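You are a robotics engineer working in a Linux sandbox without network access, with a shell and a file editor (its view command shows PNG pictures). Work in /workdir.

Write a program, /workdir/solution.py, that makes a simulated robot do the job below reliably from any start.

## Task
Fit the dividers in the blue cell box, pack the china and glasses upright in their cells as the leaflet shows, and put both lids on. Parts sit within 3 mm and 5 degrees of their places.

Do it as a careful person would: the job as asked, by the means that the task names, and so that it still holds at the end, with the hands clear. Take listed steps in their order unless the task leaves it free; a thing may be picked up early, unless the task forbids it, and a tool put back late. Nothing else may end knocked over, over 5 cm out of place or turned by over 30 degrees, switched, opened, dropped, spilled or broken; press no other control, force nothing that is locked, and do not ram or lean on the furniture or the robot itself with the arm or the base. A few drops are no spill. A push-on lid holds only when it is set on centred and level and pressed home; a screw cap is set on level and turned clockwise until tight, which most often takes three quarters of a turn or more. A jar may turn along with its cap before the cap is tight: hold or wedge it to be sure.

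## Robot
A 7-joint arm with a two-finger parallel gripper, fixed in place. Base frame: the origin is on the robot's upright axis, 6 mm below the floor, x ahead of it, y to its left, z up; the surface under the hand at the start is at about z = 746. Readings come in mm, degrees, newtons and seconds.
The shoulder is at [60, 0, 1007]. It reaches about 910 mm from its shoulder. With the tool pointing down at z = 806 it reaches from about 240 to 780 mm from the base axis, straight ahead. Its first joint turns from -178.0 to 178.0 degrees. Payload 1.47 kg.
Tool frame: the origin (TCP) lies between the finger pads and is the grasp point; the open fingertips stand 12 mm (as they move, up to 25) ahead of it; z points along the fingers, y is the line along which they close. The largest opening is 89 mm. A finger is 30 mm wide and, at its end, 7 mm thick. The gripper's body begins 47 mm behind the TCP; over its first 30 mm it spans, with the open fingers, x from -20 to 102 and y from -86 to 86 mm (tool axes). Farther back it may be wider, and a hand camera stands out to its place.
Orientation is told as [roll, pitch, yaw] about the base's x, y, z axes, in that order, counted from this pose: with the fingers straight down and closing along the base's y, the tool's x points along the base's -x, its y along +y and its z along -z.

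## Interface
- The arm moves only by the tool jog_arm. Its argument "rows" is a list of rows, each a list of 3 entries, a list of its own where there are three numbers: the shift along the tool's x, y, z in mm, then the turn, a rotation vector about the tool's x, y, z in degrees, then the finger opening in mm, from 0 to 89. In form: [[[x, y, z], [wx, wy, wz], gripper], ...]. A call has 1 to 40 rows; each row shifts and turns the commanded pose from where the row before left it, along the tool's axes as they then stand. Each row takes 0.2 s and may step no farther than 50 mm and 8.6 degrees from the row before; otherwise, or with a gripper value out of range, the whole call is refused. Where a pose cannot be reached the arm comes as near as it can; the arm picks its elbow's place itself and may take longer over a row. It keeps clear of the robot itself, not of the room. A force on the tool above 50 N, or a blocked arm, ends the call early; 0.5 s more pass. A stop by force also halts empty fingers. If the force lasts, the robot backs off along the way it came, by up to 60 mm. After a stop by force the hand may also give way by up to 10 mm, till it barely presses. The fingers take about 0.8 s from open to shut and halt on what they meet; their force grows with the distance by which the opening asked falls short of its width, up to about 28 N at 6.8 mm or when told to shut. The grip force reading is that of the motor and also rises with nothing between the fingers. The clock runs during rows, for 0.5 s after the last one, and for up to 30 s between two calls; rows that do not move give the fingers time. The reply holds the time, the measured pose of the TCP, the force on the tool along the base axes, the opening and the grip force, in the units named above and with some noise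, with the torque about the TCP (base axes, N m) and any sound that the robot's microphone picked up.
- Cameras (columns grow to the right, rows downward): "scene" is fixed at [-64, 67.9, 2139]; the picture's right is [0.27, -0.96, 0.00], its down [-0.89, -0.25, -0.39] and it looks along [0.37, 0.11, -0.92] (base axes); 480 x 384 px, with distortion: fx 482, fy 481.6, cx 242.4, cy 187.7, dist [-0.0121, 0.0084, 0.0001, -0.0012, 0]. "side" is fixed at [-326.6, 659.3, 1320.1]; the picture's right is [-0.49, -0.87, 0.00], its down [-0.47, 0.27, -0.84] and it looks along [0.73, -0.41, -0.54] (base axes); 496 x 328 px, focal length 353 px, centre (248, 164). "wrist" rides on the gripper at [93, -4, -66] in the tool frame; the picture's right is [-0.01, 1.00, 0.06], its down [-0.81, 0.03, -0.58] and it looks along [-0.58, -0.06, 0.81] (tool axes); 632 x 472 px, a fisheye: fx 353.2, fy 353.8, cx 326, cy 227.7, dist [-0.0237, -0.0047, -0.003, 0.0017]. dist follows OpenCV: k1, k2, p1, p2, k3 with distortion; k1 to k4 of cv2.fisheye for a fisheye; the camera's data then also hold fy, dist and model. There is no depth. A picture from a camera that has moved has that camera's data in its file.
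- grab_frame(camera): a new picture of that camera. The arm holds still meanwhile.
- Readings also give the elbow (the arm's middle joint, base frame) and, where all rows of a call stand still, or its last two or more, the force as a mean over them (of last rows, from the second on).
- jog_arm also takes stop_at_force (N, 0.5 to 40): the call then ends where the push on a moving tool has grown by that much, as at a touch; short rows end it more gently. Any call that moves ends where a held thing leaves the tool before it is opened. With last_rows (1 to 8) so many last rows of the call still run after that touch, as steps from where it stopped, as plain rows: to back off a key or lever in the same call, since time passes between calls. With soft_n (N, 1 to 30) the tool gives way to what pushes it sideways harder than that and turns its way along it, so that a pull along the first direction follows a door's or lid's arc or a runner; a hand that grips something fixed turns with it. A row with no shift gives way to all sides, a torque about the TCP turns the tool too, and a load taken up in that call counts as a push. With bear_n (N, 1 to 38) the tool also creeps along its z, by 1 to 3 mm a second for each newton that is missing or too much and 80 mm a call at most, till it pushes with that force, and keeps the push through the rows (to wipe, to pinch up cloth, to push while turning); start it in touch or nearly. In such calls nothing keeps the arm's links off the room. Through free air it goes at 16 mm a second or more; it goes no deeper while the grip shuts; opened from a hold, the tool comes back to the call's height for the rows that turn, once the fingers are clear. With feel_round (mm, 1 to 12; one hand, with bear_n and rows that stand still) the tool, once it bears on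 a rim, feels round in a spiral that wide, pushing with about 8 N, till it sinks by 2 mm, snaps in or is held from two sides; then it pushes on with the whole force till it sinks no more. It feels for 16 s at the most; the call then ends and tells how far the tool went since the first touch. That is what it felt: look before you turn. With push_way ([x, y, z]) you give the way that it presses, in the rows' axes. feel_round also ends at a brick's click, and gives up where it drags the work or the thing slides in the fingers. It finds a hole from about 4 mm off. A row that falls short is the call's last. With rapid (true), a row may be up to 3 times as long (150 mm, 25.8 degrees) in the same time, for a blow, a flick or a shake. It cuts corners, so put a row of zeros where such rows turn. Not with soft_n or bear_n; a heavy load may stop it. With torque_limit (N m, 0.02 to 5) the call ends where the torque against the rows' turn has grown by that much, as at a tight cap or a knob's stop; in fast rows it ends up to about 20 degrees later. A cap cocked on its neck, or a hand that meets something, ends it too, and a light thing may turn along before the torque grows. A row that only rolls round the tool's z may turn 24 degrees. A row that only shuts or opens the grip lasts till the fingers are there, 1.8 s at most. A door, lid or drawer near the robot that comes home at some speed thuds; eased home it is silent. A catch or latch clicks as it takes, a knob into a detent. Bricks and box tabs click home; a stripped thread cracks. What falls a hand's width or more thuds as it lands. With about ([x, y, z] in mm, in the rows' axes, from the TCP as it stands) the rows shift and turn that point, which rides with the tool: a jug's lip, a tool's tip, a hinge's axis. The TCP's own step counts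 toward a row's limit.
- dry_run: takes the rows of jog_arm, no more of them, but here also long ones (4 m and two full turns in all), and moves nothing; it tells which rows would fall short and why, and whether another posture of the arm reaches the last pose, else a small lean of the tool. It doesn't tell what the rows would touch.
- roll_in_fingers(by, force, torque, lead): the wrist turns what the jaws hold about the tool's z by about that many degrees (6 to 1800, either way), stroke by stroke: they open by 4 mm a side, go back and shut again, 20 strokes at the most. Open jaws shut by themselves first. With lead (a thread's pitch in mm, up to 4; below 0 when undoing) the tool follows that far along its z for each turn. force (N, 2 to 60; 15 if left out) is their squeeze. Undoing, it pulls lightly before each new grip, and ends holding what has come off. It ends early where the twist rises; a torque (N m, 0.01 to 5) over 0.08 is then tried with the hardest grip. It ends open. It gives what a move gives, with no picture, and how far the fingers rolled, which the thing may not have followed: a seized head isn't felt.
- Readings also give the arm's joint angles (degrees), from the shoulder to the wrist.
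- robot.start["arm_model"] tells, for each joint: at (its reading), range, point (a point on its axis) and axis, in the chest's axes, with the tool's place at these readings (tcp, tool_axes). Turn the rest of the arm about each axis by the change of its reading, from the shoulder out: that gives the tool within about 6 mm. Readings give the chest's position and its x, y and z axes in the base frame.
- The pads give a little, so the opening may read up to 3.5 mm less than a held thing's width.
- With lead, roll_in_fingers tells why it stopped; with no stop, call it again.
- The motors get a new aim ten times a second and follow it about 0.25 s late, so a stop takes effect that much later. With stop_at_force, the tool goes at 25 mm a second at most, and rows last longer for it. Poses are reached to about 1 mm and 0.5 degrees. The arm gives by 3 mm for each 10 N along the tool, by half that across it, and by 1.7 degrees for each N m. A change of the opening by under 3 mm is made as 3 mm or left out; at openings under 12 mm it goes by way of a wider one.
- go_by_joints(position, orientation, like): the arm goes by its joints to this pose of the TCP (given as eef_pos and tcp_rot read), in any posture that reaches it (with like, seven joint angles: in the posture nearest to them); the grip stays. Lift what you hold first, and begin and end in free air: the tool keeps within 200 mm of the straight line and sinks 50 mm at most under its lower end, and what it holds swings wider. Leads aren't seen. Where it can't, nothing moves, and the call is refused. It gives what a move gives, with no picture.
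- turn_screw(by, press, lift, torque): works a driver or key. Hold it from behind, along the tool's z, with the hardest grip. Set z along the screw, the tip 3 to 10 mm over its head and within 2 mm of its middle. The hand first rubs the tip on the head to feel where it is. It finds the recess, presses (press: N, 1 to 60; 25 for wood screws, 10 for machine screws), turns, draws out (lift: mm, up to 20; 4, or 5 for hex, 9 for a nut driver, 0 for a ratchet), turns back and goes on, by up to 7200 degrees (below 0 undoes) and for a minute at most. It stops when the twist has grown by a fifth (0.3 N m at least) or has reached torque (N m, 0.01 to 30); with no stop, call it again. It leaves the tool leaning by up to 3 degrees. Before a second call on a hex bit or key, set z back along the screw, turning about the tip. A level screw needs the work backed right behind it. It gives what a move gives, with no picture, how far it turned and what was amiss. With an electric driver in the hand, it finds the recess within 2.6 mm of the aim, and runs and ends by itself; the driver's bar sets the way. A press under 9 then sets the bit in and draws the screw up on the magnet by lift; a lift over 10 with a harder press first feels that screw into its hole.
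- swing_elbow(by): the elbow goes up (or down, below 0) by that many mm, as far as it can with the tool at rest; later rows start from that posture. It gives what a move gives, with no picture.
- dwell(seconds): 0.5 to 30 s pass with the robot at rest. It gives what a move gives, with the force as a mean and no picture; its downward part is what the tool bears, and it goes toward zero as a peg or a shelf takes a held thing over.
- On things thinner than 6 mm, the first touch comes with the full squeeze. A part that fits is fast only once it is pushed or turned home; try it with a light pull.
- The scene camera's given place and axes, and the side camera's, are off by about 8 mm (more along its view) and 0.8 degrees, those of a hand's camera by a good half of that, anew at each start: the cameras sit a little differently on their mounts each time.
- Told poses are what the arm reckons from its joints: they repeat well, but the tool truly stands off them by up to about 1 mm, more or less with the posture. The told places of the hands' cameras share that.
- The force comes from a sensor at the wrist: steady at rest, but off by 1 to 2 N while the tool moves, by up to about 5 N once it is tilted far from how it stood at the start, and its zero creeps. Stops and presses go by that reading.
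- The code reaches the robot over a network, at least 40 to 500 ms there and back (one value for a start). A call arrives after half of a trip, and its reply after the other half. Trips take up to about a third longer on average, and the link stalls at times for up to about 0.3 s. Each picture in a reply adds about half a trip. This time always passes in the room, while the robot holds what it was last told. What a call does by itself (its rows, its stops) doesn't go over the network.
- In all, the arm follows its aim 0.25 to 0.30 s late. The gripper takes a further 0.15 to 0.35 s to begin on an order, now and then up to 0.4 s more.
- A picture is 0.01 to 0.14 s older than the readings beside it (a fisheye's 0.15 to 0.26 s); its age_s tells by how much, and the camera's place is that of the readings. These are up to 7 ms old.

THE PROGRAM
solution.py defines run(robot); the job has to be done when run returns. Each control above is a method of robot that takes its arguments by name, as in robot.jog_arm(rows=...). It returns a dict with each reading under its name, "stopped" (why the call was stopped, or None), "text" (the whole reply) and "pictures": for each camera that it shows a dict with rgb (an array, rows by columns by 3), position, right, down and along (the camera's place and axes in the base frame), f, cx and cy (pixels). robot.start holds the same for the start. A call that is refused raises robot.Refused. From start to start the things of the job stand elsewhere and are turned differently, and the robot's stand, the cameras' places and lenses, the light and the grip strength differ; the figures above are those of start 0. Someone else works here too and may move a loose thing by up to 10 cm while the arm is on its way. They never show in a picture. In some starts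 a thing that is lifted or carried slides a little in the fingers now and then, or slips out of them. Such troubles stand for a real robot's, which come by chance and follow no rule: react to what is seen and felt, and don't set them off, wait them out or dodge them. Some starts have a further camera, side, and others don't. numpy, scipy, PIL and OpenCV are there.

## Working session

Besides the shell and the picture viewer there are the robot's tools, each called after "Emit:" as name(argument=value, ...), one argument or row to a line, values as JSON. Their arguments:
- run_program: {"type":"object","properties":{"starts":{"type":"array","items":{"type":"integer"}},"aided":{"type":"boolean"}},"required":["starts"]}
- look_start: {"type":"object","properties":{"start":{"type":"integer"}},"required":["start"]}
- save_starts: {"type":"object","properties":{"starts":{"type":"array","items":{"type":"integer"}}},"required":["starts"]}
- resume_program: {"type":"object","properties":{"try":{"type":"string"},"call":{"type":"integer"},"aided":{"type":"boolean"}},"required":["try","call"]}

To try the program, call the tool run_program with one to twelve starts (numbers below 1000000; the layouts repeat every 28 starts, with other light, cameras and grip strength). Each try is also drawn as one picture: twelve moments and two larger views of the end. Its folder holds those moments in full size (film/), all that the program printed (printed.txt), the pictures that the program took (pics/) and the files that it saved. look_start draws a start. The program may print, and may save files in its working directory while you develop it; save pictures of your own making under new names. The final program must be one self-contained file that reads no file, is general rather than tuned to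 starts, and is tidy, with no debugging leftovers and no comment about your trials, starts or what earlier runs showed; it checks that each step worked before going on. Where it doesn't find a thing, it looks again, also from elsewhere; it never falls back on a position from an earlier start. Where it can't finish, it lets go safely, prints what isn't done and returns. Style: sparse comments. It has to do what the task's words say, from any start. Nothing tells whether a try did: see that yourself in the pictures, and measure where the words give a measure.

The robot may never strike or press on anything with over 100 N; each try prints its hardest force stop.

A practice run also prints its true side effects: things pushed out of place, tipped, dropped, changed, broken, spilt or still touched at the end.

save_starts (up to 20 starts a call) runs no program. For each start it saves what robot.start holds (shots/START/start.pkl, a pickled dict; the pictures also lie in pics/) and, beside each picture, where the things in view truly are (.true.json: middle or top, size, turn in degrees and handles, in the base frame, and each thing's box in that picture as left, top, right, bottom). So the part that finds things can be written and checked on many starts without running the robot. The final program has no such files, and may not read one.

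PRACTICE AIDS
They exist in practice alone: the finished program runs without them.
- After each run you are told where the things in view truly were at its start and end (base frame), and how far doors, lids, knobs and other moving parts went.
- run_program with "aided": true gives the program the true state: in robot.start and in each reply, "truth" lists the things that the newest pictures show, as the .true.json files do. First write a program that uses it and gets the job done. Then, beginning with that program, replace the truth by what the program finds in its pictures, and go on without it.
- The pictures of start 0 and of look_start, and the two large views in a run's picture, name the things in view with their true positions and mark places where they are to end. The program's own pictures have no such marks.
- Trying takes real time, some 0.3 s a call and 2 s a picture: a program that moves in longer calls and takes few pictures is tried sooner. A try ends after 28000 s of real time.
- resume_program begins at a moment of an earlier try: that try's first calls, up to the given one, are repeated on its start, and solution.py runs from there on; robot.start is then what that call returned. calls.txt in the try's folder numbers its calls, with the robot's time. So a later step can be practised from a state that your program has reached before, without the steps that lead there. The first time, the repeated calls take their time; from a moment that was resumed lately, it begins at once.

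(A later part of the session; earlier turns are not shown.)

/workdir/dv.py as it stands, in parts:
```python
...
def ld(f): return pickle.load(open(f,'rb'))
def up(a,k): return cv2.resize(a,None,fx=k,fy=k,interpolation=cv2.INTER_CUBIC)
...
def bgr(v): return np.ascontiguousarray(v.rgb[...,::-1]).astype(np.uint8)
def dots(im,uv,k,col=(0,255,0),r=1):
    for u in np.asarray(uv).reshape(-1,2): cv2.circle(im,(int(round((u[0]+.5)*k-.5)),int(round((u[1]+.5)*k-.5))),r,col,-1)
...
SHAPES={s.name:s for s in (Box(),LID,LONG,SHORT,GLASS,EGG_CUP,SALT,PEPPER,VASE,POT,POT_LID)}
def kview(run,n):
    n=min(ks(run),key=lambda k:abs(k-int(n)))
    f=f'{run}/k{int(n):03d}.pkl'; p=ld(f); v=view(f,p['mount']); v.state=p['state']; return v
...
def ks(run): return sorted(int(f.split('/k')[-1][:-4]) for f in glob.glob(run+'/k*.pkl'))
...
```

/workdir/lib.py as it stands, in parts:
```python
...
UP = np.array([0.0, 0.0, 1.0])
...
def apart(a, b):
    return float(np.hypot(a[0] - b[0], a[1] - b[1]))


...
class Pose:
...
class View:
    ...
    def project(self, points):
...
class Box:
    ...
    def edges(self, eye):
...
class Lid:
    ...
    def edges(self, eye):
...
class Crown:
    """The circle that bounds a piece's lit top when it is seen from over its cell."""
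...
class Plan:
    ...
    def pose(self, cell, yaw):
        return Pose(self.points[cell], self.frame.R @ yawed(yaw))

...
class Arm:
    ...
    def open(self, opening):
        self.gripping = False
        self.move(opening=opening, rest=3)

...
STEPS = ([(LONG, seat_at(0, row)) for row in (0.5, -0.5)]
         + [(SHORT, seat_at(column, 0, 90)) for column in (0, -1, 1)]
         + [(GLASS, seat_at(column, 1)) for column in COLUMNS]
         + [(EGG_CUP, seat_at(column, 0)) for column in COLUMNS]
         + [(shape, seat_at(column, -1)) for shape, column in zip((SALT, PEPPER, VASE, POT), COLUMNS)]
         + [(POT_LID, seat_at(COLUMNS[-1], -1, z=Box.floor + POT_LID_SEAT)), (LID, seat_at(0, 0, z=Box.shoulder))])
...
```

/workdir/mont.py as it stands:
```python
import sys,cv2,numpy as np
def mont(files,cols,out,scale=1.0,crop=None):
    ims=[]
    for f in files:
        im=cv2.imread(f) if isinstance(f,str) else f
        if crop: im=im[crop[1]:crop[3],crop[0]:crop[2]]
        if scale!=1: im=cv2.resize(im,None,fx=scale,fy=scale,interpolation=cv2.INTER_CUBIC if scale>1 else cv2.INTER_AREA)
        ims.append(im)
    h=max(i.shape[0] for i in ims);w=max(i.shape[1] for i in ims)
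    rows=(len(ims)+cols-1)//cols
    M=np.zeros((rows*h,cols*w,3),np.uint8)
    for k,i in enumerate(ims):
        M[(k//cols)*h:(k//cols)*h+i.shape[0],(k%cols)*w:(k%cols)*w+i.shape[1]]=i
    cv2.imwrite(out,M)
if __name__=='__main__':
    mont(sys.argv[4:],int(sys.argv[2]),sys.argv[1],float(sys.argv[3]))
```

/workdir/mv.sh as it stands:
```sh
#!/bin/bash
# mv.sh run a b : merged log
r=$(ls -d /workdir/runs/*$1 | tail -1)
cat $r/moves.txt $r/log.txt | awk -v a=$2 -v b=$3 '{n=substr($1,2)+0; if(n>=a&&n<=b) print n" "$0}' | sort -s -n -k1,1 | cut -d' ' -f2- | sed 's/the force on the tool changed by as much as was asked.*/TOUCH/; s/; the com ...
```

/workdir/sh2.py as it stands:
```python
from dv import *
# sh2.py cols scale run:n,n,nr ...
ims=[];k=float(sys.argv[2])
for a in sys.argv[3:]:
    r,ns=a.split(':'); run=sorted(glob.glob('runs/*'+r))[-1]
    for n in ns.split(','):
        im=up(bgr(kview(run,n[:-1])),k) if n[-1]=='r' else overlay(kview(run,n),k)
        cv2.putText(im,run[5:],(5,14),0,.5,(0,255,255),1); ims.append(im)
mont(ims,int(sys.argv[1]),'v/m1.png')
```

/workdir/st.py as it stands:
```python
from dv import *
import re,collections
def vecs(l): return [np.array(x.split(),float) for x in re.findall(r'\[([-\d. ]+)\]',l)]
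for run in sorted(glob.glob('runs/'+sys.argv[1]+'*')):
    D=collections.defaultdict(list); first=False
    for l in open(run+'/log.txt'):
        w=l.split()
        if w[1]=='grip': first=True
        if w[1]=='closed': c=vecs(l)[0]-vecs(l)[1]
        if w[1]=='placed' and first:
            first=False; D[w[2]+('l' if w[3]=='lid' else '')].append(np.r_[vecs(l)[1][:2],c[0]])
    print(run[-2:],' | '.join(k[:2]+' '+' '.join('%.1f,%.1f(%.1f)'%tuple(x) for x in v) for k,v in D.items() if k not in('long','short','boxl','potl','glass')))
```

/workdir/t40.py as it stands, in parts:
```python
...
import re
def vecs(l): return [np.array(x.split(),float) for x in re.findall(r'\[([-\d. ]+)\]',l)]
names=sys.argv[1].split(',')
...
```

```bash
cd /workdir && python3 sh2.py 3 1 019_start54:665,667,671,719,727,741 && ./mv.sh 019_start54 664 716 210 | head -60
```

```text
#664 t=1104.5 [455.9,-747.1,838.6] [-18,40.1,73.1] F=[1.6,0.8,1.2] T=[-0.07,0.26,-0.18] gap=17.1 gf=22.9 q=[-48,70,-26,51,9,22,45.0]  
#665 closed 17.10 15.08 [-56.4 21.0 77.6] [-56.2 20.7 75.9] [1.6 0.8 1.2]
#666 t=1110.0 [455.8,-747.9,944.0] [-18.1,40,73.0] F=[1.3,0.2,-1.5] T=[0,0.14,-0.15] gap=17.1 gf=23.2 q=[-48,62,-26,49,8,32,42.0]  
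#667 hold box lid [-0.6 1.3 -10.0] [2.8 0.3 -9.0] 0.14 0.58 17.10
#667 SLID box lid [-0.6 1.3 -10.0] [2.8 0.3 -9.0] 0.58
#667 REGRASP box lid
#668 t=1111.7 [455.7,-747.5,948.3] [-18.1,40,73.0] F=[1.2,0.3,-1.7] T=[-0.02,0.12,-0.13] gap=17.1 gf=22.4 q=[-48,62,-26,48,8,32,42.0]  
#669 t=1117.3 [565,-166.1,938.1] [-22.1,36.9,153.0] F=[0.5,0.6,-2.2] T=[-0.03,-0.01,-0.03] gap=17.1 gf=22.4 q=[127,1,-146,135,70,19,-62.0]  
#670 t=1118.2 [563.2,-166,937.7] [-22,36.9,153.0] F=[0.5,0.7,-2.1] T=[-0.04,0.01,-0.06] gap=16.7 gf=22.7 q=[127,2,-146,135,70,19,-62.0]  
#671 hold box lid [1.2 0.7 -6.2] [-3.5 2.6 -0.9] 0.54 0.61 16.70
#671 SLID box lid [1.2 0.7 -6.2] [-3.5 2.6 -0.9] 0.61
#672 t=1119.9 [562.8,-166.6,942.4] [-22,36.9,153.0] F=[0.4,0.7,-2.1] T=[-0.06,-0.01,-0.07] gap=16.7 gf=23.1 q=[127,2,-146,135,69,20,-60.0]  
#673 t=1121.2 [567.3,-170.3,932.0] [-25,33.7,154.0] F=[0.4,0.6,-1.9] T=[-0.04,0,-0.06] gap=16.7 gf=23.0 q=[125,-1,-147,133,64,25,-59.0]  
#674 t=1122.1 [568.2,-169.5,932.8] [-25,33.7,154.1] F=[0.4,0.5,-2.0] T=[-0.02,0,-0.04] gap=16.7 gf=23.7 q=[125,-1,-147,132,64,25,-58.0]  
#675 t=1127.2 [569.5,-168.7,839.2] [-25.1,34.4,153.6] F=[0,0.9,0.4] T=[-0.06,0.01,-0.06] gap=17.5 gf=22.1 q=[126,-17,-145,130,86,13,-86.0] row 20: TOUCH
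#676 t=1128.6 [569,-169.7,839.0] [-25.1,34.2,153.7] F=[0.8,0.8,0.0] T=[-0.01,0.13,-0.06] gap=17.5 gf=22.9 q=[126,-17,-145,130,85,14,-85.0] row 4: TOUCH
#676 lowered 3 [1.0 0.0 12.6] [0.8 0.8 0.0] True
#677 t=1130.3 [568.6,-169.9,933.3] [-25.1,34.1,153.8] F=[0.5,0.6,-2.1] T=[-0.03,-0.02,-0.05] gap=17.1 gf=23.0 q=[122,-1,-143,133,65,24,-59.0]  
#678 t=1131.8 [568.1,-169.1,932.7] [-25.1,34.2,153.8] F=[0.2,0.6,-2.1] T=[-0.03,-0.02,-0.06] gap=17.1 gf=23.2 q=[122,-1,-143,133,65,24,-59.0]  
#679 t=1132.7 [568.3,-169,932.4] [-25.2,33.7,153.2] F=[0.3,0.7,-2.0] T=[-0.04,-0.01,-0.06] gap=17.1 gf=22.6 q=[122,-1,-143,133,64,24,-58.0]  
#680 t=1137.8 [568.2,-169.2,839.2] [-24.9,34,154.0] F=[0.6,1.3,0.8] T=[0.03,0.02,-0.06] gap=17.5 gf=22.8 q=[126,-17,-144,131,84,14,-84.0] row 20: TOUCH
#681 t=1139.4 [567.7,-169.6,839.2] [-25.2,33.9,153.9] F=[0.1,1,0.5] T=[-0.09,-0.11,0.02] gap=17.5 gf=22.8 q=[125,-17,-144,131,84,14,-84.0] row 4: TOUCH
#681 lowered 3 [-0.3 0.1 12.8] [0.1 1.0 0.5] True
#682 t=1141.1 [567.3,-169.8,932.2] [-25.6,33.9,153.5] F=[0.4,0.8,-2.2] T=[-0.04,-0.02,-0.06] gap=17.5 gf=23.0 q=[121,-1,-143,133,65,25,-59.0]  
#683 t=1142.4 [568.2,-168.5,932.0] [-25.6,33.9,153.5] F=[0.3,0.8,-2.0] T=[-0.04,-0.02,-0.07] gap=17.5 gf=22.3 q=[121,-1,-143,133,65,25,-59.0]  
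#684 t=1143.3 [568,-169,932.8] [-25,33.8,153.4] F=[0.3,0.6,-1.8] T=[-0.03,0,-0.05] gap=17.5 gf=22.9 q=[121,-1,-142,133,64,24,-58.0]  
#685 t=1148.4 [569.4,-169.2,839.0] [-25,34.1,153.9] F=[0.7,0.5,-0.7] T=[-0.06,-0.16,-0.09] gap=17.5 gf=22.9 q=[124,-17,-143,130,84,13,-84.0] row 20: TOUCH
#686 t=1149.7 [569.1,-169.2,839.0] [-24.9,34.1,153.9] F=[0.1,0.7,-0.7] T=[-0.15,-0.13,-0.07] gap=17.5 gf=22.4 q=[124,-17,-143,130,84,13,-85.0] row 3: TOUCH
#686 lowered 3 [1.1 0.5 12.6] [0.1 0.7 -0.7] True
#687 t=1151.6 [568.9,-169.7,933.1] [-25,34,153.9] F=[0.1,0.8,-2.1] T=[-0.04,-0.04,-0.08] gap=17.5 gf=23.5 q=[120,-1,-142,132,64,24,-59.0]  
#688 t=1152.9 [567.8,-169.6,932.1] [-25,34,153.9] F=[0.2,0.7,-2.0] T=[-0.04,-0.02,-0.07] gap=17.5 gf=23.5 q=[120,-1,-142,133,65,24,-59.0]  
#689 t=1153.9 [568.6,-170.1,931.9] [-25.5,34.1,153.1] F=[0.1,0.7,-2.0] T=[-0.03,-0.03,-0.06] gap=17.5 gf=22.6 q=[120,-1,-142,133,66,24,-60.0]  
#690 t=1159.0 [568.6,-170.4,838.8] [-25.3,34.3,153.7] F=[0.1,1,-0.6] T=[-0.06,-0.14,-0.03] gap=17.5 gf=23.7 q=[124,-17,-142,130,85,13,-85.0] row 20: TOUCH
#691 t=1160.4 [568,-169.9,838.9] [-25.2,34.2,153.7] F=[0.1,0.4,-0.1] T=[0.02,0.08,-0.07] gap=17.5 gf=22.9 q=[123,-17,-142,131,84,13,-85.0] row 4: TOUCH
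#691 lowered 3 [-0.0 -0.2 12.5] [0.1 0.4 -0.1] True
#692 t=1162.1 [568.4,-170,932.7] [-25.3,33.7,153.7] F=[0.3,0.7,-1.9] T=[-0.03,-0.01,-0.05] gap=17.5 gf=22.6 q=[119,-1,-141,132,64,25,-58.0]  
#693 t=1163.4 [569.8,-171,932.5] [-25.4,33.7,153.7] F=[0.3,0.7,-1.9] T=[-0.04,-0.01,-0.06] gap=17.5 gf=23.5 q=[119,-2,-141,132,64,25,-58.0]  
#694 t=1164.4 [570.4,-170.7,932.4] [-25.2,34.2,153.3] F=[0.3,0.8,-2.1] T=[-0.05,-0.02,-0.07] gap=17.5 gf=22.8 q=[119,-2,-141,132,65,24,-59.0]  
#695 t=1169.1 [571.2,-171,838.8] [-24.9,33.9,153.6] F=[0.6,1.1,2.4] T=[-0.07,-0.16,-0.06] gap=17.5 gf=22.7 q=[123,-18,-141,130,83,12,-83.0]  
#696 t=1170.2 [570.7,-170.6,838.9] [-24.8,34,153.6] F=[0.6,0.3,0.2] T=[-0.09,-0.01,-0.07] gap=17.5 gf=22.7 q=[123,-18,-141,130,84,12,-84.0] row 3: TOUCH
#696 lowered 3 [2.7 -0.9 12.5] [0.6 0.3 0.2] True
#697 t=1172.0 [568.9,-171.3,932.7] [-24.9,33.9,153.6] F=[-0.1,0.7,-2.2] T=[-0.02,-0.06,-0.07] gap=17.5 gf=22.7 q=[118,-2,-140,132,64,24,-58.0]  
#698 t=1173.3 [565.9,-170.1,932.1] [-25.4,34.1,153.8] F=[0.5,0.8,-1.9] T=[-0.04,0.01,-0.06] gap=17.5 gf=22.9 q=[118,-1,-140,133,66,25,-60.0]  
#699 t=1174.4 [565.9,-168.6,933.0] [-25.4,34.1,153.7] F=[0.3,0.8,-2.0] T=[-0.04,-0.02,-0.07] gap=17.5 gf=23.1 q=[118,-1,-140,133,66,25,-60.0]  
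#700 t=1179.5 [566.8,-168.9,839.0] [-24.8,34.1,153.6] F=[0,0.9,-0.8] T=[-0.07,-0.11,-0.05] gap=17.5 gf=23.2 q=[122,-17,-140,131,84,12,-85.0] row 20: TOUCH
#701 t=1180.8 [565.7,-169.4,838.8] [-24.8,34,153.6] F=[-0.2,1,-0.7] T=[-0.09,-0.13,-0.07] gap=17.5 gf=22.7 q=[122,-17,-140,131,84,12,-85.0] row 3: TOUCH
#701 lowered 3 [-2.3 0.3 12.4] [-0.2 1.0 -0.7] True
#702 t=1182.6 [565.7,-169,932.3] [-24.9,33.8,153.6] F=[0.3,0.9,-2.1] T=[-0.05,-0.03,-0.07] gap=17.5 gf=22.7 q=[118,-1,-139,133,65,24,-59.0]  
#703 t=1183.9 [567.9,-170,932.4] [-25.4,34,153.8] F=[0.4,0.8,-2.0] T=[-0.05,0,-0.08] gap=17.5 gf=23.0 q=[117,-1,-139,132,65,25,-59.0]  
#704 t=1184.8 [567.9,-170,932.6] [-25.4,34,153.8] F=[0.4,0.9,-2.0] T=[-0.06,0,-0.08] gap=17.5 gf=23.1 q=[117,-1,-139,132,65,25,-59.0]  
#705 t=1189.9 [567.9,-169.9,839.0] [-25.1,34.2,153.9] F=[0.8,0.6,-0.6] T=[-0.13,-0.03,-0.05] gap=17.5 gf=23.0 q=[121,-18,-140,131,84,12,-85.0] row 20: TOUCH
#706 t=1191.3 [567.7,-169.6,839.1] [-25.1,34,154.4] F=[0.3,0.8,-0.1] T=[-0.05,0.03,-0.03] gap=17.5 gf=23.6 q=[121,-18,-140,131,83,13,-84.0] row 3: TOUCH
#706 lowered 3 [-0.3 0.1 12.7] [0.3 0.8 -0.1] True
#707 t=1193.0 [567.2,-169.6,932.0] [-25.2,33.8,154.3] F=[0.4,0.9,-2.1] T=[-0.06,-0.01,-0.08] gap=17.5 gf=22.6 q=[117,-1,-139,133,64,25,-59.0]  
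#708 t=1194.4 [568.6,-169.7,931.7] [-25.2,33.8,153.3] F=[0.4,0.7,-2.1] T=[-0.03,0,-0.05] gap=17.5 gf=22.5 q=[117,-2,-139,133,64,24,-58.0]  
#709 t=1195.3 [568.5,-169.9,932.6] [-25.2,33.8,153.3] F=[0.4,0.7,-2.1] T=[-0.03,-0.02,-0.06] gap=17.5 gf=22.7 q=[117,-1,-139,133,64,24,-58.0]  
#710 t=1200.5 [568.3,-170.1,838.8] [-25.1,34,153.3] F=[0.3,0.8,-0.4] T=[0,0.08,-0.05] gap=17.5 gf=23.0 q=[122,-18,-140,130,84,12,-84.0] row 20: TOUCH
#711 t=1201.8 [567.6,-169.7,838.9] [-25.1,34.1,153.3] F=[-0.2,0.9,-0.8] T=[-0.11,-0.11,-0.11] gap=17.5 gf=22.8 q=[121,-18,-139,131,84,12,-85.0] row 3: TOUCH
#711 lowered 3 [-0.4 0.0 12.5] [-0.2 0.9 -0.8] True
#712 t=1203.6 [567.6,-169.7,838.9] [-25.1,34.1,153.3] F=[0.3,0.9,-0.6] T=[-0.04,-0.02,-0.08] gap=24.7 gf=0.0 q=[121,-18,-139,131,84,12,-85.0]  
```

View /workdir/v/m1.png

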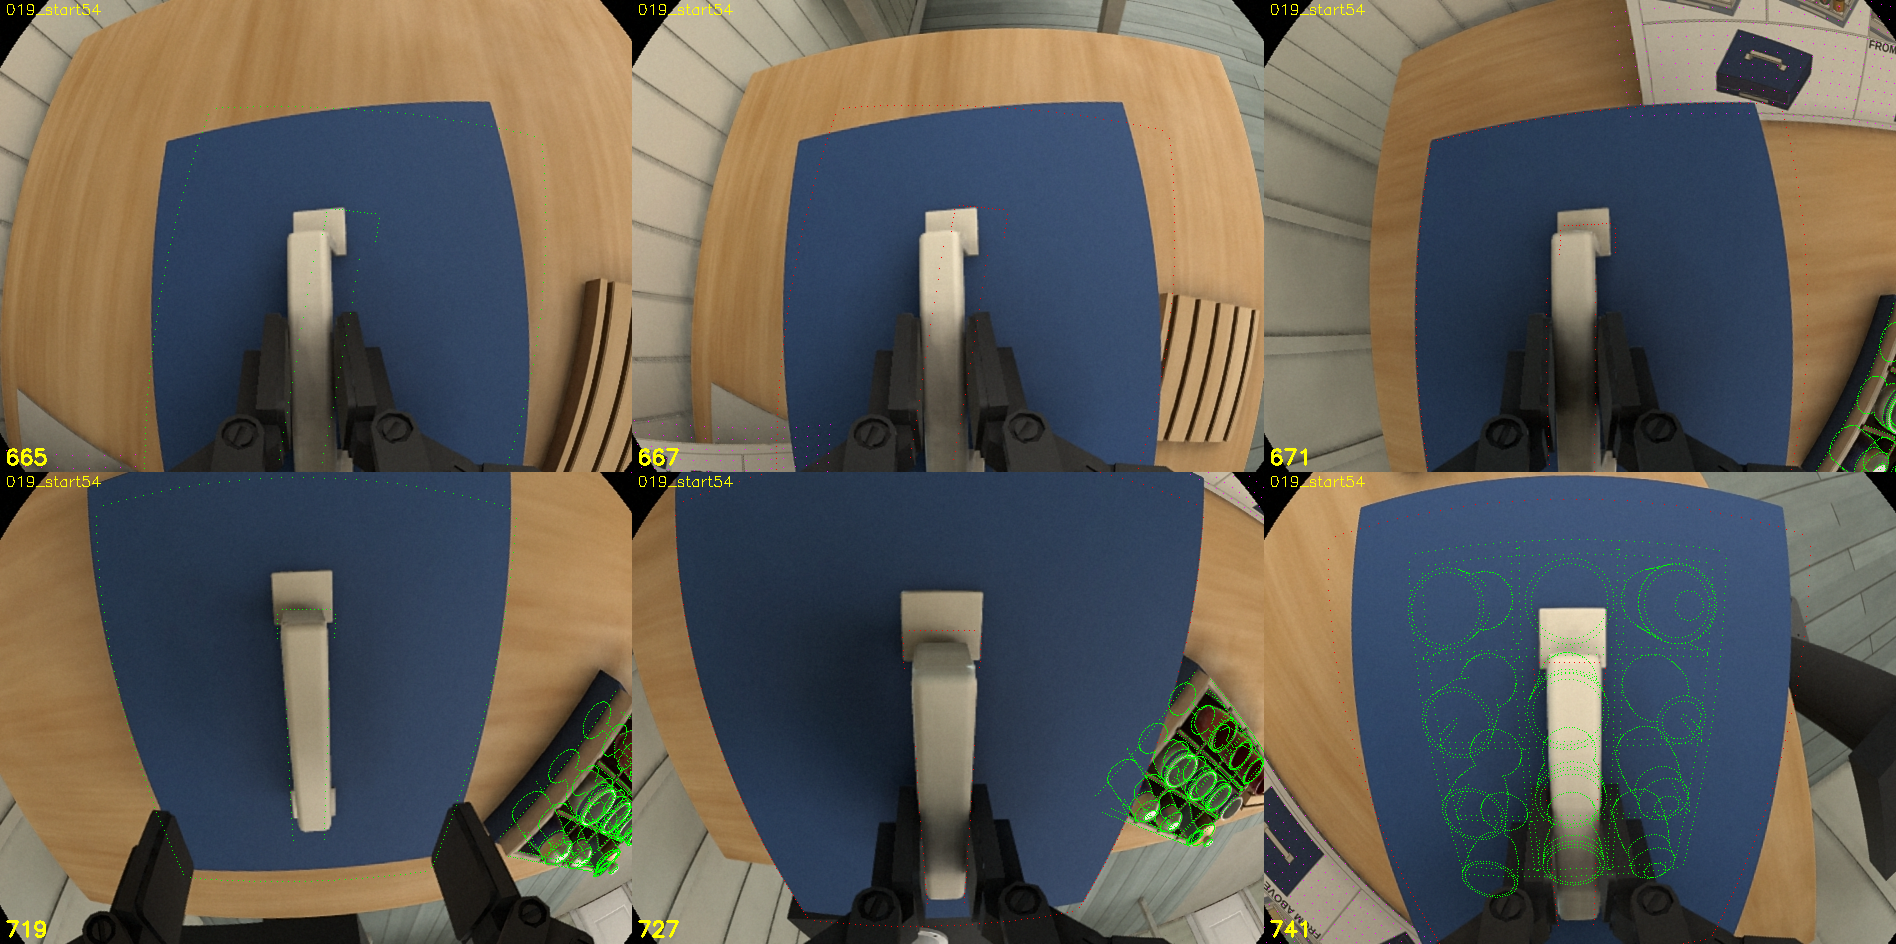

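```bash
cd /workdir && ls runs/019_start54 | grep -v '^k'; cat tr.py; grep -h "sight box lid" runs/01[5-9]*/log.txt | awk '{print $(NF-1)}' | sort -n | head -12 | xargs; grep -h "hold box lid" runs/01[5-9]*/log.txt | awk '{print $(NF-1)}' | sort -n | head -30 | xargs;  grep -h "placed box lid" runs/01[5-9]*/log.txt | cut -c1-120; grep -h "grip box lid" runs/01[5-9]*/log.txt
```

```text
calls.txt
film
film.png
log.txt
moves.txt
pics
printed.txt
solution.py
start.pkl
import json,glob,sys,pickle
import numpy as np
def truth(s):
    out={}
    for f in glob.glob(f'shots/{s}/pics/*.true.json'):
        for t in json.load(open(f))['things']:
            k=(t['name'],tuple(t.get('centre',t.get('top',[]))))
            t=dict(t);t.pop('box',None)
            out[k]=t
    return [out[k] for k in sorted(out)]
if __name__=='__main__':
    for s in sys.argv[1:]:
        print('---',s)
        for t in truth(s): print(t)
0.07 0.56 0.65 0.72 0.80 0.81 0.82 0.83 0.83 0.84 0.85 0.85
0.58 0.61 0.63 0.64 0.64 0.65 0.66 0.66 0.67 0.67 0.67 0.68 0.75 0.88 0.89 0.89 0.89 0.92 0.92 0.92 0.93 0.94 0.94 0.95 0.95 0.95 0.95 0.95 0.95 0.95
#670 placed box lid [-0.3 -0.4 0.3] [-0.3 0.4 -0.3] [-0.1 0.1 0.5] 0.66
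#651 placed box lid [0.4 0.9 0.2] [0.4 -0.9 -0.1] [-0.1 0.1 -0.4] 0.68
#675 placed box lid [-0.5 -0.2 0.2] [0.5 -0.2 -0.2] [-0.2 0.1 -0.1] 0.72
#634 placed box lid [-0.4 0.1 1.2] [0.5 -0.1 -1.2] [0.1 -0.0 0.4] 0.70
#648 placed box lid [-0.6 -0.5 0.7] [-0.0 0.5 -1.0] [-0.3 0.2 -0.1] 0.71
#651 placed box lid [1.1 0.1 -0.1] [0.8 -0.0 0.7] [-0.3 0.1 0.2] 0.71
#730 placed box lid [-0.0 0.5 0.8] [0.0 0.5 -0.8] [-0.1 0.0 -0.2] 0.66
#748 placed box lid [-0.2 0.3 0.0] [-0.1 -0.3 -0.1] [-0.1 0.1 0.2] 0.75
#819 placed box lid [0.5 0.4 0.4] [-0.5 0.4 -0.4] [-0.2 -0.1 -0.1] 0.70
#719 placed box lid [0.5 0.2 -0.1] [-0.5 0.2 -0.1] [-0.3 0.2 0.1] 0.73
#730 placed box lid [0.7 1.0 0.2] [0.7 -1.0 0.1] [-0.1 -0.0 -0.2] 0.70
#720 placed box lid [0.2 1.5 0.0] [0.2 -1.5 0.1] [-0.0 0.1 -0.1] 0.75
#754 placed box lid [0.5 0.3 0.9] [1.0 -0.3 -0.4] [-0.2 -0.0 -0.1] 0.74
#739 placed box lid [0.8 -0.9 0.8] [1.0 0.9 -0.4] [-0.3 -0.1 0.1] 0.70
#728 placed box lid [-0.9 0.2 0.7] [-0.4 -0.2 -1.0] [-0.2 -0.2 -0.2] 0.69
#786 placed box lid [-0.8 0.4 0.8] [-0.4 -0.4 -1.1] [-0.1 0.1 0.1] 0.68
#686 placed box lid [0.1 0.9 0.3] [0.1 -0.9 -0.3] [-0.0 -0.2 -0.3] 0.71
#714 placed box lid [0.3 0.9 0.4] [-0.3 0.9 -0.4] [-0.1 0.2 0.0] 0.66
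#694 placed box lid [0.7 0.6 -0.1] [0.5 -0.6 0.5] [-0.1 -0.0 -0.4] 0.71
#681 placed box lid [2.2 1.2 1.3] [2.2 -1.2 -1.3] [-0.2 0.1 -0.6] 0.61
#696 placed box lid [2.3 1.6 1.1] [2.3 -1.5 -1.1] [-0.2 0.1 -0.6] 0.64
#835 placed box lid [-1.3 -0.1 0.8] [1.3 -0.1 -0.8] [-0.2 0.1 -0.0] 0.68
#659 placed box lid [-0.9 -0.7 0.6] [-0.7 0.7 -0.8] [-0.3 0.1 0.2] 0.72
#616 grip box lid 132.00 [787.6 -2.6 843.7 109.0 -16.1 24.9 -3.6]
#638 grip box lid 0.00 [639.8 51.0 841.2 174.0 0.0 0.0 -0.0]
#617 grip box lid 16.00 [710.7 15.6 844.3 115.1 0.0 16.0 -0.0]
#643 grip box lid 0.00 [692.8 8.5 840.2 312.1 0.0 0.0 -0.0]
#601 grip box lid 40.00 [797.4 -5.3 842.1 135.2 0.0 40.0 -0.0]
#613 grip box lid 40.00 [804.0 31.9 833.2 141.0 -0.0 40.0 0.0]
#619 grip box lid 40.00 [808.1 -2.9 834.8 135.0 -0.0 40.0 0.0]
#698 grip box lid 0.00 [658.7 13.1 828.8 294.7 0.0 0.0 0.0]
#716 grip box lid 24.00 [741.1 -26.0 842.9 121.8 0.0 24.0 -0.0]
#714 grip box lid 216.00 [827.7 23.0 836.1 271.5 36.0 -0.0 0.0]
#728 grip box lid 180.00 [806.8 26.3 835.6 268.4 30.0 -0.0 -0.0]
#745 grip box lid 180.00 [808.0 26.3 835.6 268.4 30.0 -0.0 -0.0]
#762 grip box lid 180.00 [809.2 26.3 835.6 268.4 30.0 -0.0 -0.0]
#783 grip box lid 0.00 [639.7 78.0 836.0 177.0 0.0 0.0 0.0]
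#684 grip box lid 24.00 [790.4 -19.6 838.9 191.2 -0.0 24.0 0.0]
#696 grip box lid 24.00 [759.9 -4.4 828.5 130.0 -0.0 24.0 0.0]
#686 grip box lid 24.00 [754.5 15.5 829.3 127.0 0.0 24.0 -0.0]
#720 grip box lid 40.00 [816.5 2.4 837.5 141.0 0.0 40.0 -0.0]
#706 grip box lid 24.00 [756.7 10.4 831.9 129.0 0.0 24.0 -0.0]
#695 grip box lid 32.00 [742.6 7.5 846.8 120.0 0.0 32.0 -0.0]
#749 grip box lid 24.00 [737.5 7.2 844.0 123.2 0.0 24.0 -0.0]
#628 grip box lid 68.00 [788.4 15.5 842.2 125.4 -5.0 32.1 -1.4]
#650 grip box lid 0.00 [594.8 72.9 841.8 197.1 0.0 0.0 -0.0]
#656 grip box lid 76.00 [781.9 20.7 835.9 237.4 4.4 40.1 1.6]
#678 grip box lid 0.00 [593.0 79.7 836.5 160.3 0.0 0.0 0.0]
#658 grip box lid 40.00 [801.0 5.3 838.9 137.5 0.0 40.0 -0.0]
#624 grip box lid 68.00 [776.8 17.7 843.8 124.2 -5.0 32.1 -1.4]
#647 grip box lid 0.00 [638.8 73.6 843.9 196.4 0.0 0.0 -0.0]
#656 grip box lid 148.00 [846.2 -62.1 837.4 147.0 -13.1 41.2 -4.9]
#714 grip box lid 0.00 [526.9 -17.7 834.9 182.7 0.0 0.0 -0.0]
#805 grip box lid 0.00 [541.1 -17.7 834.9 185.4 0.0 0.0 0.0]
#627 grip box lid 16.00 [719.6 14.6 847.1 117.1 0.0 16.0 -0.0]
```

```bash
cd /workdir && python3 st.py 019; grep -h "shaker" runs/019_start51/log.txt | cut -c1-150; ./mv.sh 019_start51 452 472 200
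```

```text
36 eg -0.3,0.5(0.5) 1.0,-0.1(-0.4) 0.1,-0.0(0.9) 0.3,0.9(-0.3) | sa -0.7,0.3(0.6) | pe 1.0,0.3(0.5) | va -1.1,0.4(0.4) | po -0.3,-0.2(-0.5)
51 eg 0.7,-0.3(-0.3) 0.2,-0.6(-0.6) 0.5,0.5(-0.1) 0.3,-0.8(-0.1) | sa 3.9,-0.9(-0.3) | pe 1.8,-0.5(0.3) | va -0.5,-0.4(0.1) | po 0.6,-0.5(-0.8)
52 eg 0.7,0.4(0.2) 1.1,0.1(0.1) 1.0,-0.1(0.1) 0.5,0.7(0.8) | sa 1.3,0.8(0.6) | pe 2.1,4.1(-0.1) | va 0.2,1.0(-0.5) | po 1.6,0.0(0.6)
53 eg 0.4,0.5(-0.7) 0.3,0.6(-0.2) 0.5,-0.1(-0.4) 0.2,0.1(0.2) | sa -0.1,-0.2(0.4) | pe 0.5,0.3(0.2) | va -0.6,1.2(0.4) | po 0.3,0.7(0.1)
54 eg -0.2,0.1(-0.3) 0.8,0.4(-0.7) 0.3,0.1(0.9) -0.0,1.0(-0.1) | sa 2.5,-1.2(-0.6) | pe 1.4,1.4(0.3) | va 0.4,0.3(-0.5) | po 0.4,0.3(-0.1)
55 eg 0.9,0.3(-0.5) 0.1,0.8(0.1) -0.2,0.6(0.6) -0.6,1.0(1.0) | sa 0.3,0.2(-0.7) | pe 0.0,-0.6(-0.4) | va -0.7,0.3(0.5) | po 0.1,0.5(0.5)
#45 found salt shaker [178.9 345.8 740.4] 51.00 0.00 0.72
#45 found pepper shaker [551.5 484.3 740.4] 51.00 0.00 0.71
#444 grip salt shaker 0.00 [365.8 71.0 815.2 180.0 0.0 0.0 0.0]
#447 sight salt shaker [179.5 345.7 740.3] [0.6 -0.1 -0.2] -0.00 0.75 1.00
#450 sight salt shaker [179.1 344.2 740.1] [-0.4 -1.5 -0.2] 0.02 0.66 1.00
#455 hold salt shaker [-0.3 -1.2 -0.1] [1.2 -0.8 -0.0] 0.67 0.69 30.50
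#458 hold salt shaker [0.6 0.2 -1.1] [-0.2 -0.5 0.0] 0.78 0.87 30.50
#462 hold salt shaker [-0.4 0.8 -0.3] [-0.8 -0.7 0.0] 0.67 0.73 30.50
#473 placed salt shaker [-1.3 3.8 11.9] [3.9 -0.9 -11.9] [0.0 0.0 0.0] 0.85
#473 WARN correct salt shaker [3.3 2.2 0.0]
#486 placed salt shaker [-0.6 1.3 12.5] [1.3 -0.4 -12.5] [0.0 0.0 0.0] 0.92
#486 grip pepper shaker 1.39 [690.1 44.6 815.2 135.0 0.0 0.0 0.0]
#489 sight pepper shaker [550.7 483.4 740.3] [-0.8 -0.9 -0.1] 0.01 0.65 1.00
#492 sight pepper shaker [549.5 482.6 740.1] [-1.3 -0.8 -0.2] -0.02 0.65 1.00
#497 hold pepper shaker [-0.2 -0.2 -0.7] [0.2 -1.3 -0.0] 0.66 0.80 30.00
#500 hold pepper shaker [0.9 -0.1 -0.3] [0.1 -0.5 0.0] 0.81 0.84 30.00
#504 hold pepper shaker [-0.7 -0.6 0.2] [0.7 -1.4 -0.1] 0.66 0.73 30.00
#517 placed pepper shaker [-0.3 1.8 3.0] [1.8 -0.5 -3.0] [0.0 0.0 0.0] 0.79
#517 WARN correct pepper shaker [1.5 -1.1 0.0]
#532 placed pepper shaker [-0.5 1.8 10.2] [1.7 -0.7 -10.2] [0.0 0.0 0.0] 0.75
#608 placed salt shaker [-1.1 1.1 12.3] [1.2 -1.0 -12.3] [0.0 0.0 0.0] 0.90
#611 placed pepper shaker [0.5 -0.6 -1.1] [-0.5 0.6 1.0] [0.0 0.0 0.0] 0.69
#452 t=737.3 [178.7,344.4,815.1] [0.2,0,-109.0] F=[-0.4,0.8,0.7] T=[-0.12,-0.03,0.0] gap=30.5 gf=19.4 q=[84,-4,-13,150,-2,34,2.0]  
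#453 closed 30.50 30.55 [-0.3 0.1 75.1] [0.0 0.0 74.8] [-0.4 0.8 0.7]
#454 t=742.5 [179.2,344.5,923.1] [0.2,0,-109.1] F=[-0.4,0.8,-0.2] T=[-0.11,-0.07,0.01] gap=30.5 gf=19.6 q=[82,-18,-10,142,-4,55,3.0]  
#455 hold salt shaker [-0.3 -1.2 -0.1] [1.2 -0.8 -0.0] 0.67 0.69 30.50
#456 t=745.2 [329.1,386.8,922.7] [0.1,-0.1,-127.6] F=[-0.1,0.6,-0.1] T=[-0.1,-0.02,0.01] gap=30.5 gf=20.2 q=[72,3,-17,121,1,56,2.0]  
#457 t=746.1 [329.2,386.8,923.2] [0.1,-0.2,-127.5] F=[-0.1,0.5,-0.1] T=[-0.08,-0.03,0.01] gap=30.5 gf=19.9 q=[72,3,-17,121,1,56,2.0]  
#458 hold salt shaker [0.6 0.2 -1.1] [-0.2 -0.5 0.0] 0.78 0.87 30.50
#458 box [0.1 0.1 -0.2] 0.08 0.87 0.67
#459 t=747.5 [329.2,386.8,923.2] [0.1,-0.2,-127.5] F=[0,0.6,0.1] T=[-0.1,-0.02,0.0] gap=30.5 gf=20.2 q=[72,3,-17,121,1,56,2.0]  
#460 t=748.3 [328.5,386.1,924.0] [0.6,-0.1,-127.0] F=[-0.3,0.7,-0.1] T=[-0.11,-0.05,0.01] gap=30.5 gf=20.2 q=[72,3,-17,121,0,56,2.0]  
#461 t=751.3 [329.3,385.2,871.5] [0,0.2,-127.5] F=[-0.1,0.7,-0.1] T=[-0.1,-0.02,0.01] gap=30.5 gf=20.2 q=[71,7,-16,125,3,48,0.0]  
#462 hold salt shaker [-0.4 0.8 -0.3] [-0.8 -0.7 0.0] 0.67 0.73 30.50
#462 box [-0.1 -0.1 -0.1] -0.01 0.90 0.53
#463 t=753.0 [329.4,385.4,871.9] [0,0.2,-127.5] F=[-0.3,0.7,0.0] T=[-0.12,-0.05,0.01] gap=30.5 gf=20.0 q=[71,7,-16,125,3,48,0.0]  
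#464 t=756.4 [329.2,385.8,824.2] [0.5,-0.2,-127.4] F=[-0.3,0.6,-0.3] T=[-0.09,-0.04,0.03] gap=30.5 gf=20.4 q=[75,13,-20,127,6,41,-2.0]  
#465 t=757.4 [329.3,386,824.4] [0.5,-0.2,-127.4] F=[-0.2,0.5,-0.4] T=[-0.08,-0.04,0.02] gap=30.5 gf=20.1 q=[75,13,-20,127,6,41,-2.0]  
#466 t=758.4 [329.1,386.1,824.1] [-0.1,0.2,-127.4] F=[-0.2,0.8,-0.3] T=[-0.11,-0.02,0.02] gap=30.5 gf=20.2 q=[75,13,-20,127,7,40,-3.0]  
#467 t=760.6 [329.5,386.4,819.7] [-0.1,0.2,-127.4] F=[-0.3,0.8,0.9] T=[-0.11,-0.05,0.01] gap=30.5 gf=20.0 q=[75,14,-20,127,7,40,-3.0] row 8: TOUCH
#467 lowered 3 [0.4 0.2 -1.0] [-0.3 0.8 0.9] True
#468 t=762.2 [329.5,386.4,819.7] [-0.1,0.2,-127.4] F=[-0.2,0.7,0.6] T=[-0.12,-0.04,0.01] gap=37.2 gf=0.1 q=[75,14,-20,127,7,40,-3.0]  
#469 t=763.8 [329.2,386.4,844.9] [-0.1,0.2,-127.4] F=[-0.3,0.8,0.6] T=[-0.12,-0.05,0.0] gap=37.2 gf=0.1 q=[75,10,-20,127,5,43,-2.0]  
#470 t=764.8 [329.2,386,873.2] [-0.1,0.2,-127.4] F=[-0.2,0.8,0.5] T=[-0.14,-0.03,0.01] gap=37.2 gf=0.1 q=[75,7,-20,125,4,48,-0.0]  
#471 t=767.5 [283.7,345.9,903.3] [0,20,-134.7] F=[-0.3,0.8,0.4] T=[-0.13,-0.02,-0.02] gap=88.8 gf=0.0 q=[71,-17,-14,152,-19,26,28.0]  
#472 t=768.3 [284.8,345.5,903.6] [0,20,-134.7] F=[0,0.7,0.3] T=[-0.12,0,-0.01] gap=88.8 gf=0.1 q=[71,-17,-14,152,-19,26,28.0]  
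```

```bash
cd /workdir && cat > t46.py <<'EOF'
from dv import *
import re
name=sys.argv[1]; ims=[]
for run in sorted(glob.glob('runs/'+sys.argv[2]+'*')):
    for l in open(run+'/log.txt'):
        if ' placed ' in l and name in l:
            n=int(l.split()[0][1:]); v=kview(run,n); s=v.state['scale']
            st=ld(f'{run}/k{min(k for k in ks(run) if k>n):03d}.pkl')['state']
            t=min((t for t in st['things'] if t[3] and name in t[0]),key=lambda t:apart(t[1],v.pose.p)); sh=SHAPES[t[0]]
            b=[t for t in st['things'] if t[0]=='box'][0]; B=Pose(b[1],b[2])
            off=np.array(re.findall(r'\[([-\d. ]+)\]',l)[0].split(),float)
            seat=min((B(q.p*s) for x,q in STEPS if x is sh),key=lambda p:apart(p,v.pose.p)); P=Pose(seat+B.R@off,np.eye(3))
            uv=v.project(P(Crown(sh).edges(UP*300).points*s)); k=3; im=up(bgr(v),k); dots(im,uv,k,(0,0,255),1)
            c=(v.project(seat)*k).astype(int); h=150; im=im[c[1]-h:c[1]+h,c[0]-h:c[0]+h].copy()
            cv2.putText(im,run[-2:]+':%d '%n+str(off)+l.split()[-1],(2,14),0,.45,(0,255,255)); ims.append(im)
ims=ims[:24]
while len(ims)%6: ims.append(ims[0]*0)
cv2.imwrite('v/m1.png',np.vstack([np.hstack(ims[i:i+6]) for i in range(0,len(ims),6)]))
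EOF
python3 t46.py shaker 019_start5
```

```text
(no output)
```

View /workdir/v/m1.png

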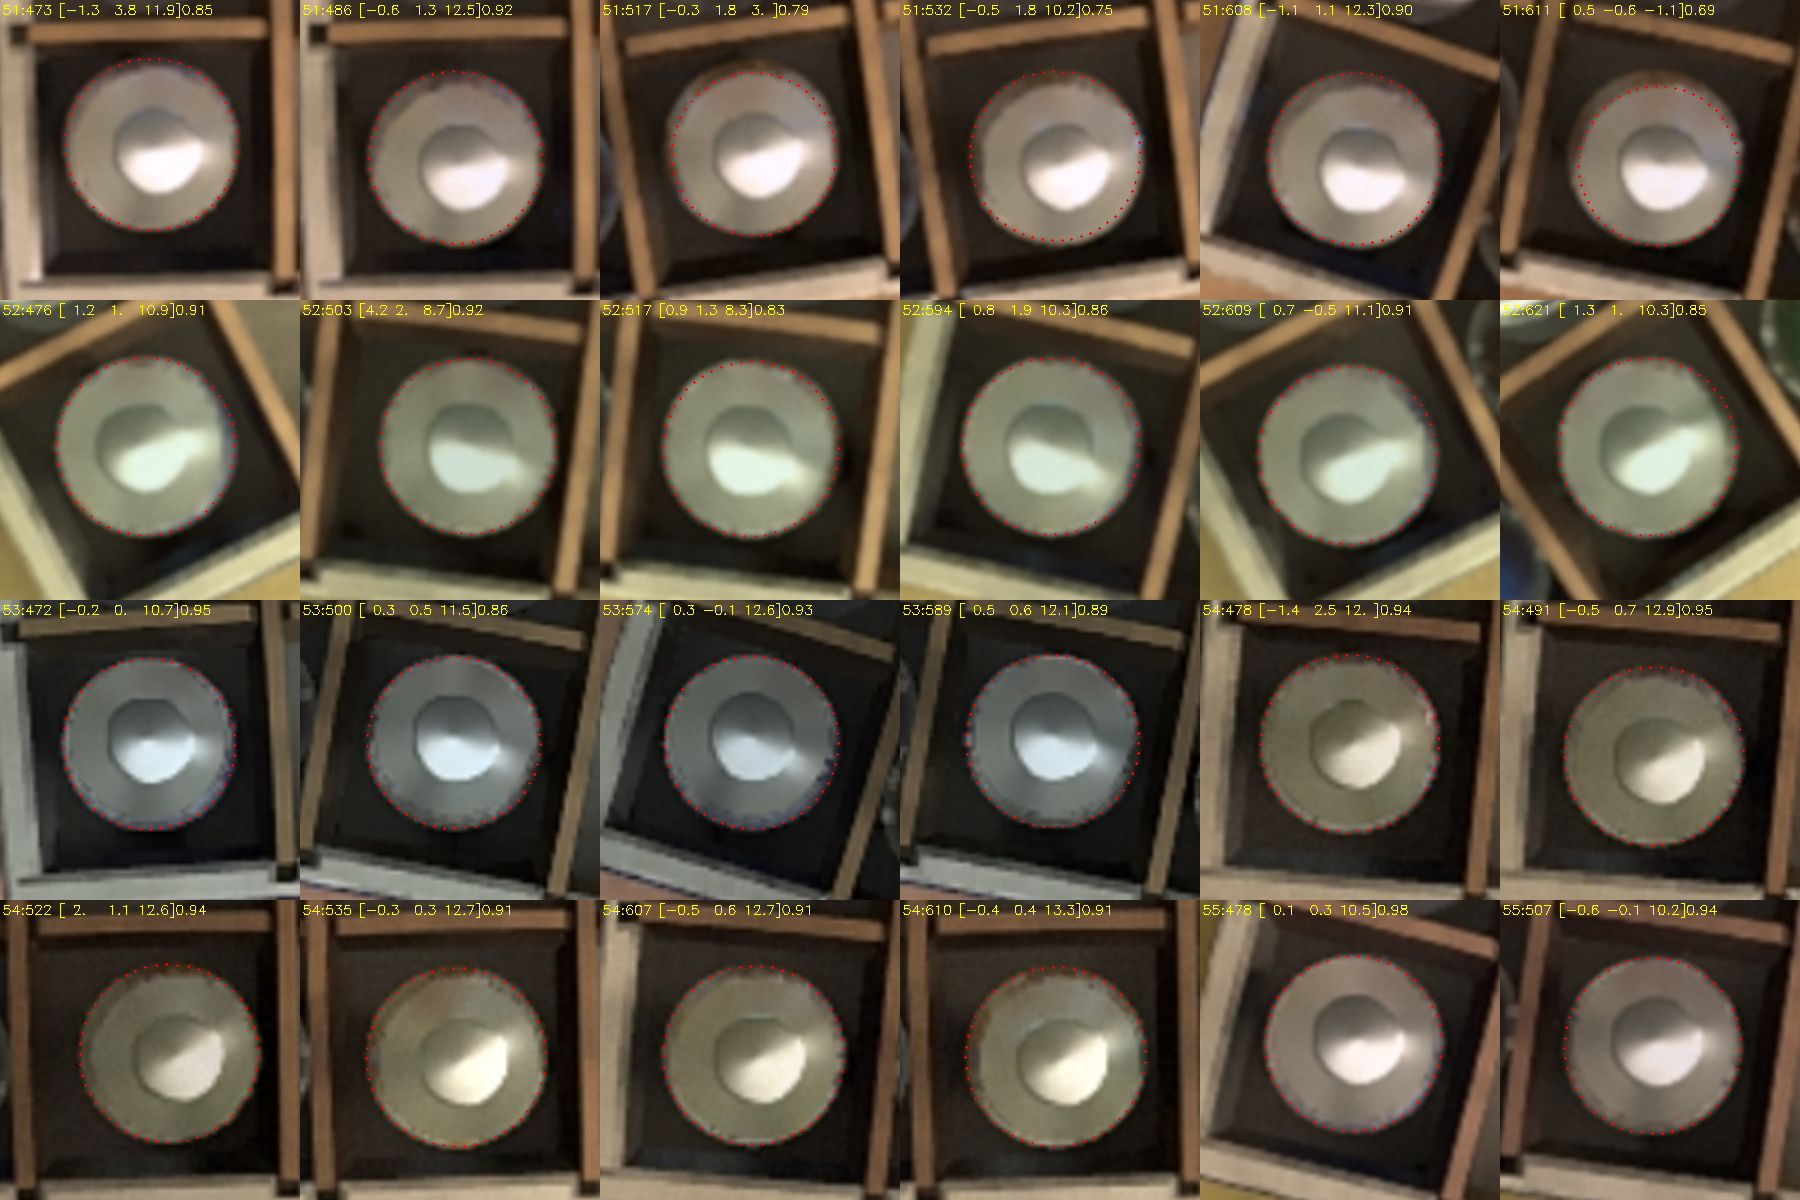

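```bash
cd /workdir && for s in 51 52 53 54 55; do grep -m1 " box " runs/019_start$s/log.txt; done; cat zm.py; python3 zm.py 3 3 019_start51:453:325:260:105:o 019_start51:462:325:260:105:o 019_start54:468:325:260:105:o 019_start52:492:325:260:105:o 019_start53:462:325:260:105:o 019_start55:468:325:260:105:o
```

```text
#45 box [427.3 369.5 740.4] 137.85 1.02 [-4.4 -7.8 -2.5 -0.4 0.2 -0.2] 0.82 0.87
#43 box [558.3 277.0 738.5] 144.62 1.11 [4.7 -1.0 -2.5 -0.3 -0.2 0.0] 0.90 0.89
#43 box [481.6 380.8 747.6] 137.20 1.02 [-0.2 5.8 -3.1 0.5 -0.0 0.0] 0.88 0.81
#43 box [379.1 -431.6 741.0] 49.26 0.99 [-3.4 -3.3 -2.4 0.2 0.3 -0.1] 0.84 0.90
#45 box [451.3 347.8 747.6] 119.56 1.07 [-0.9 3.6 2.4 -0.1 -0.6 0.3] 0.90 0.90
from dv import *
# zm.py cols zoom run:n:x:y:half[:o]
ims=[];k=float(sys.argv[2])
for a in sys.argv[3:]:
    r,n,x,y,h,*o=a.split(':'); run=sorted(glob.glob('runs/*'+r))[-1]; v=kview(run,n); x,y,h=int(x),int(y),int(h)
    im=overlay(v,k) if o else up(bgr(v),k)
    im=cv2.copyMakeBorder(im,*[int(h*k)]*4,cv2.BORDER_CONSTANT)
    ims.append((255*(im[int(y*k):int((y+2*h)*k),int(x*k):int((x+2*h)*k)]/255.)**.7).astype(np.uint8))
mont(ims,int(sys.argv[1]),'v/m1.png')
```

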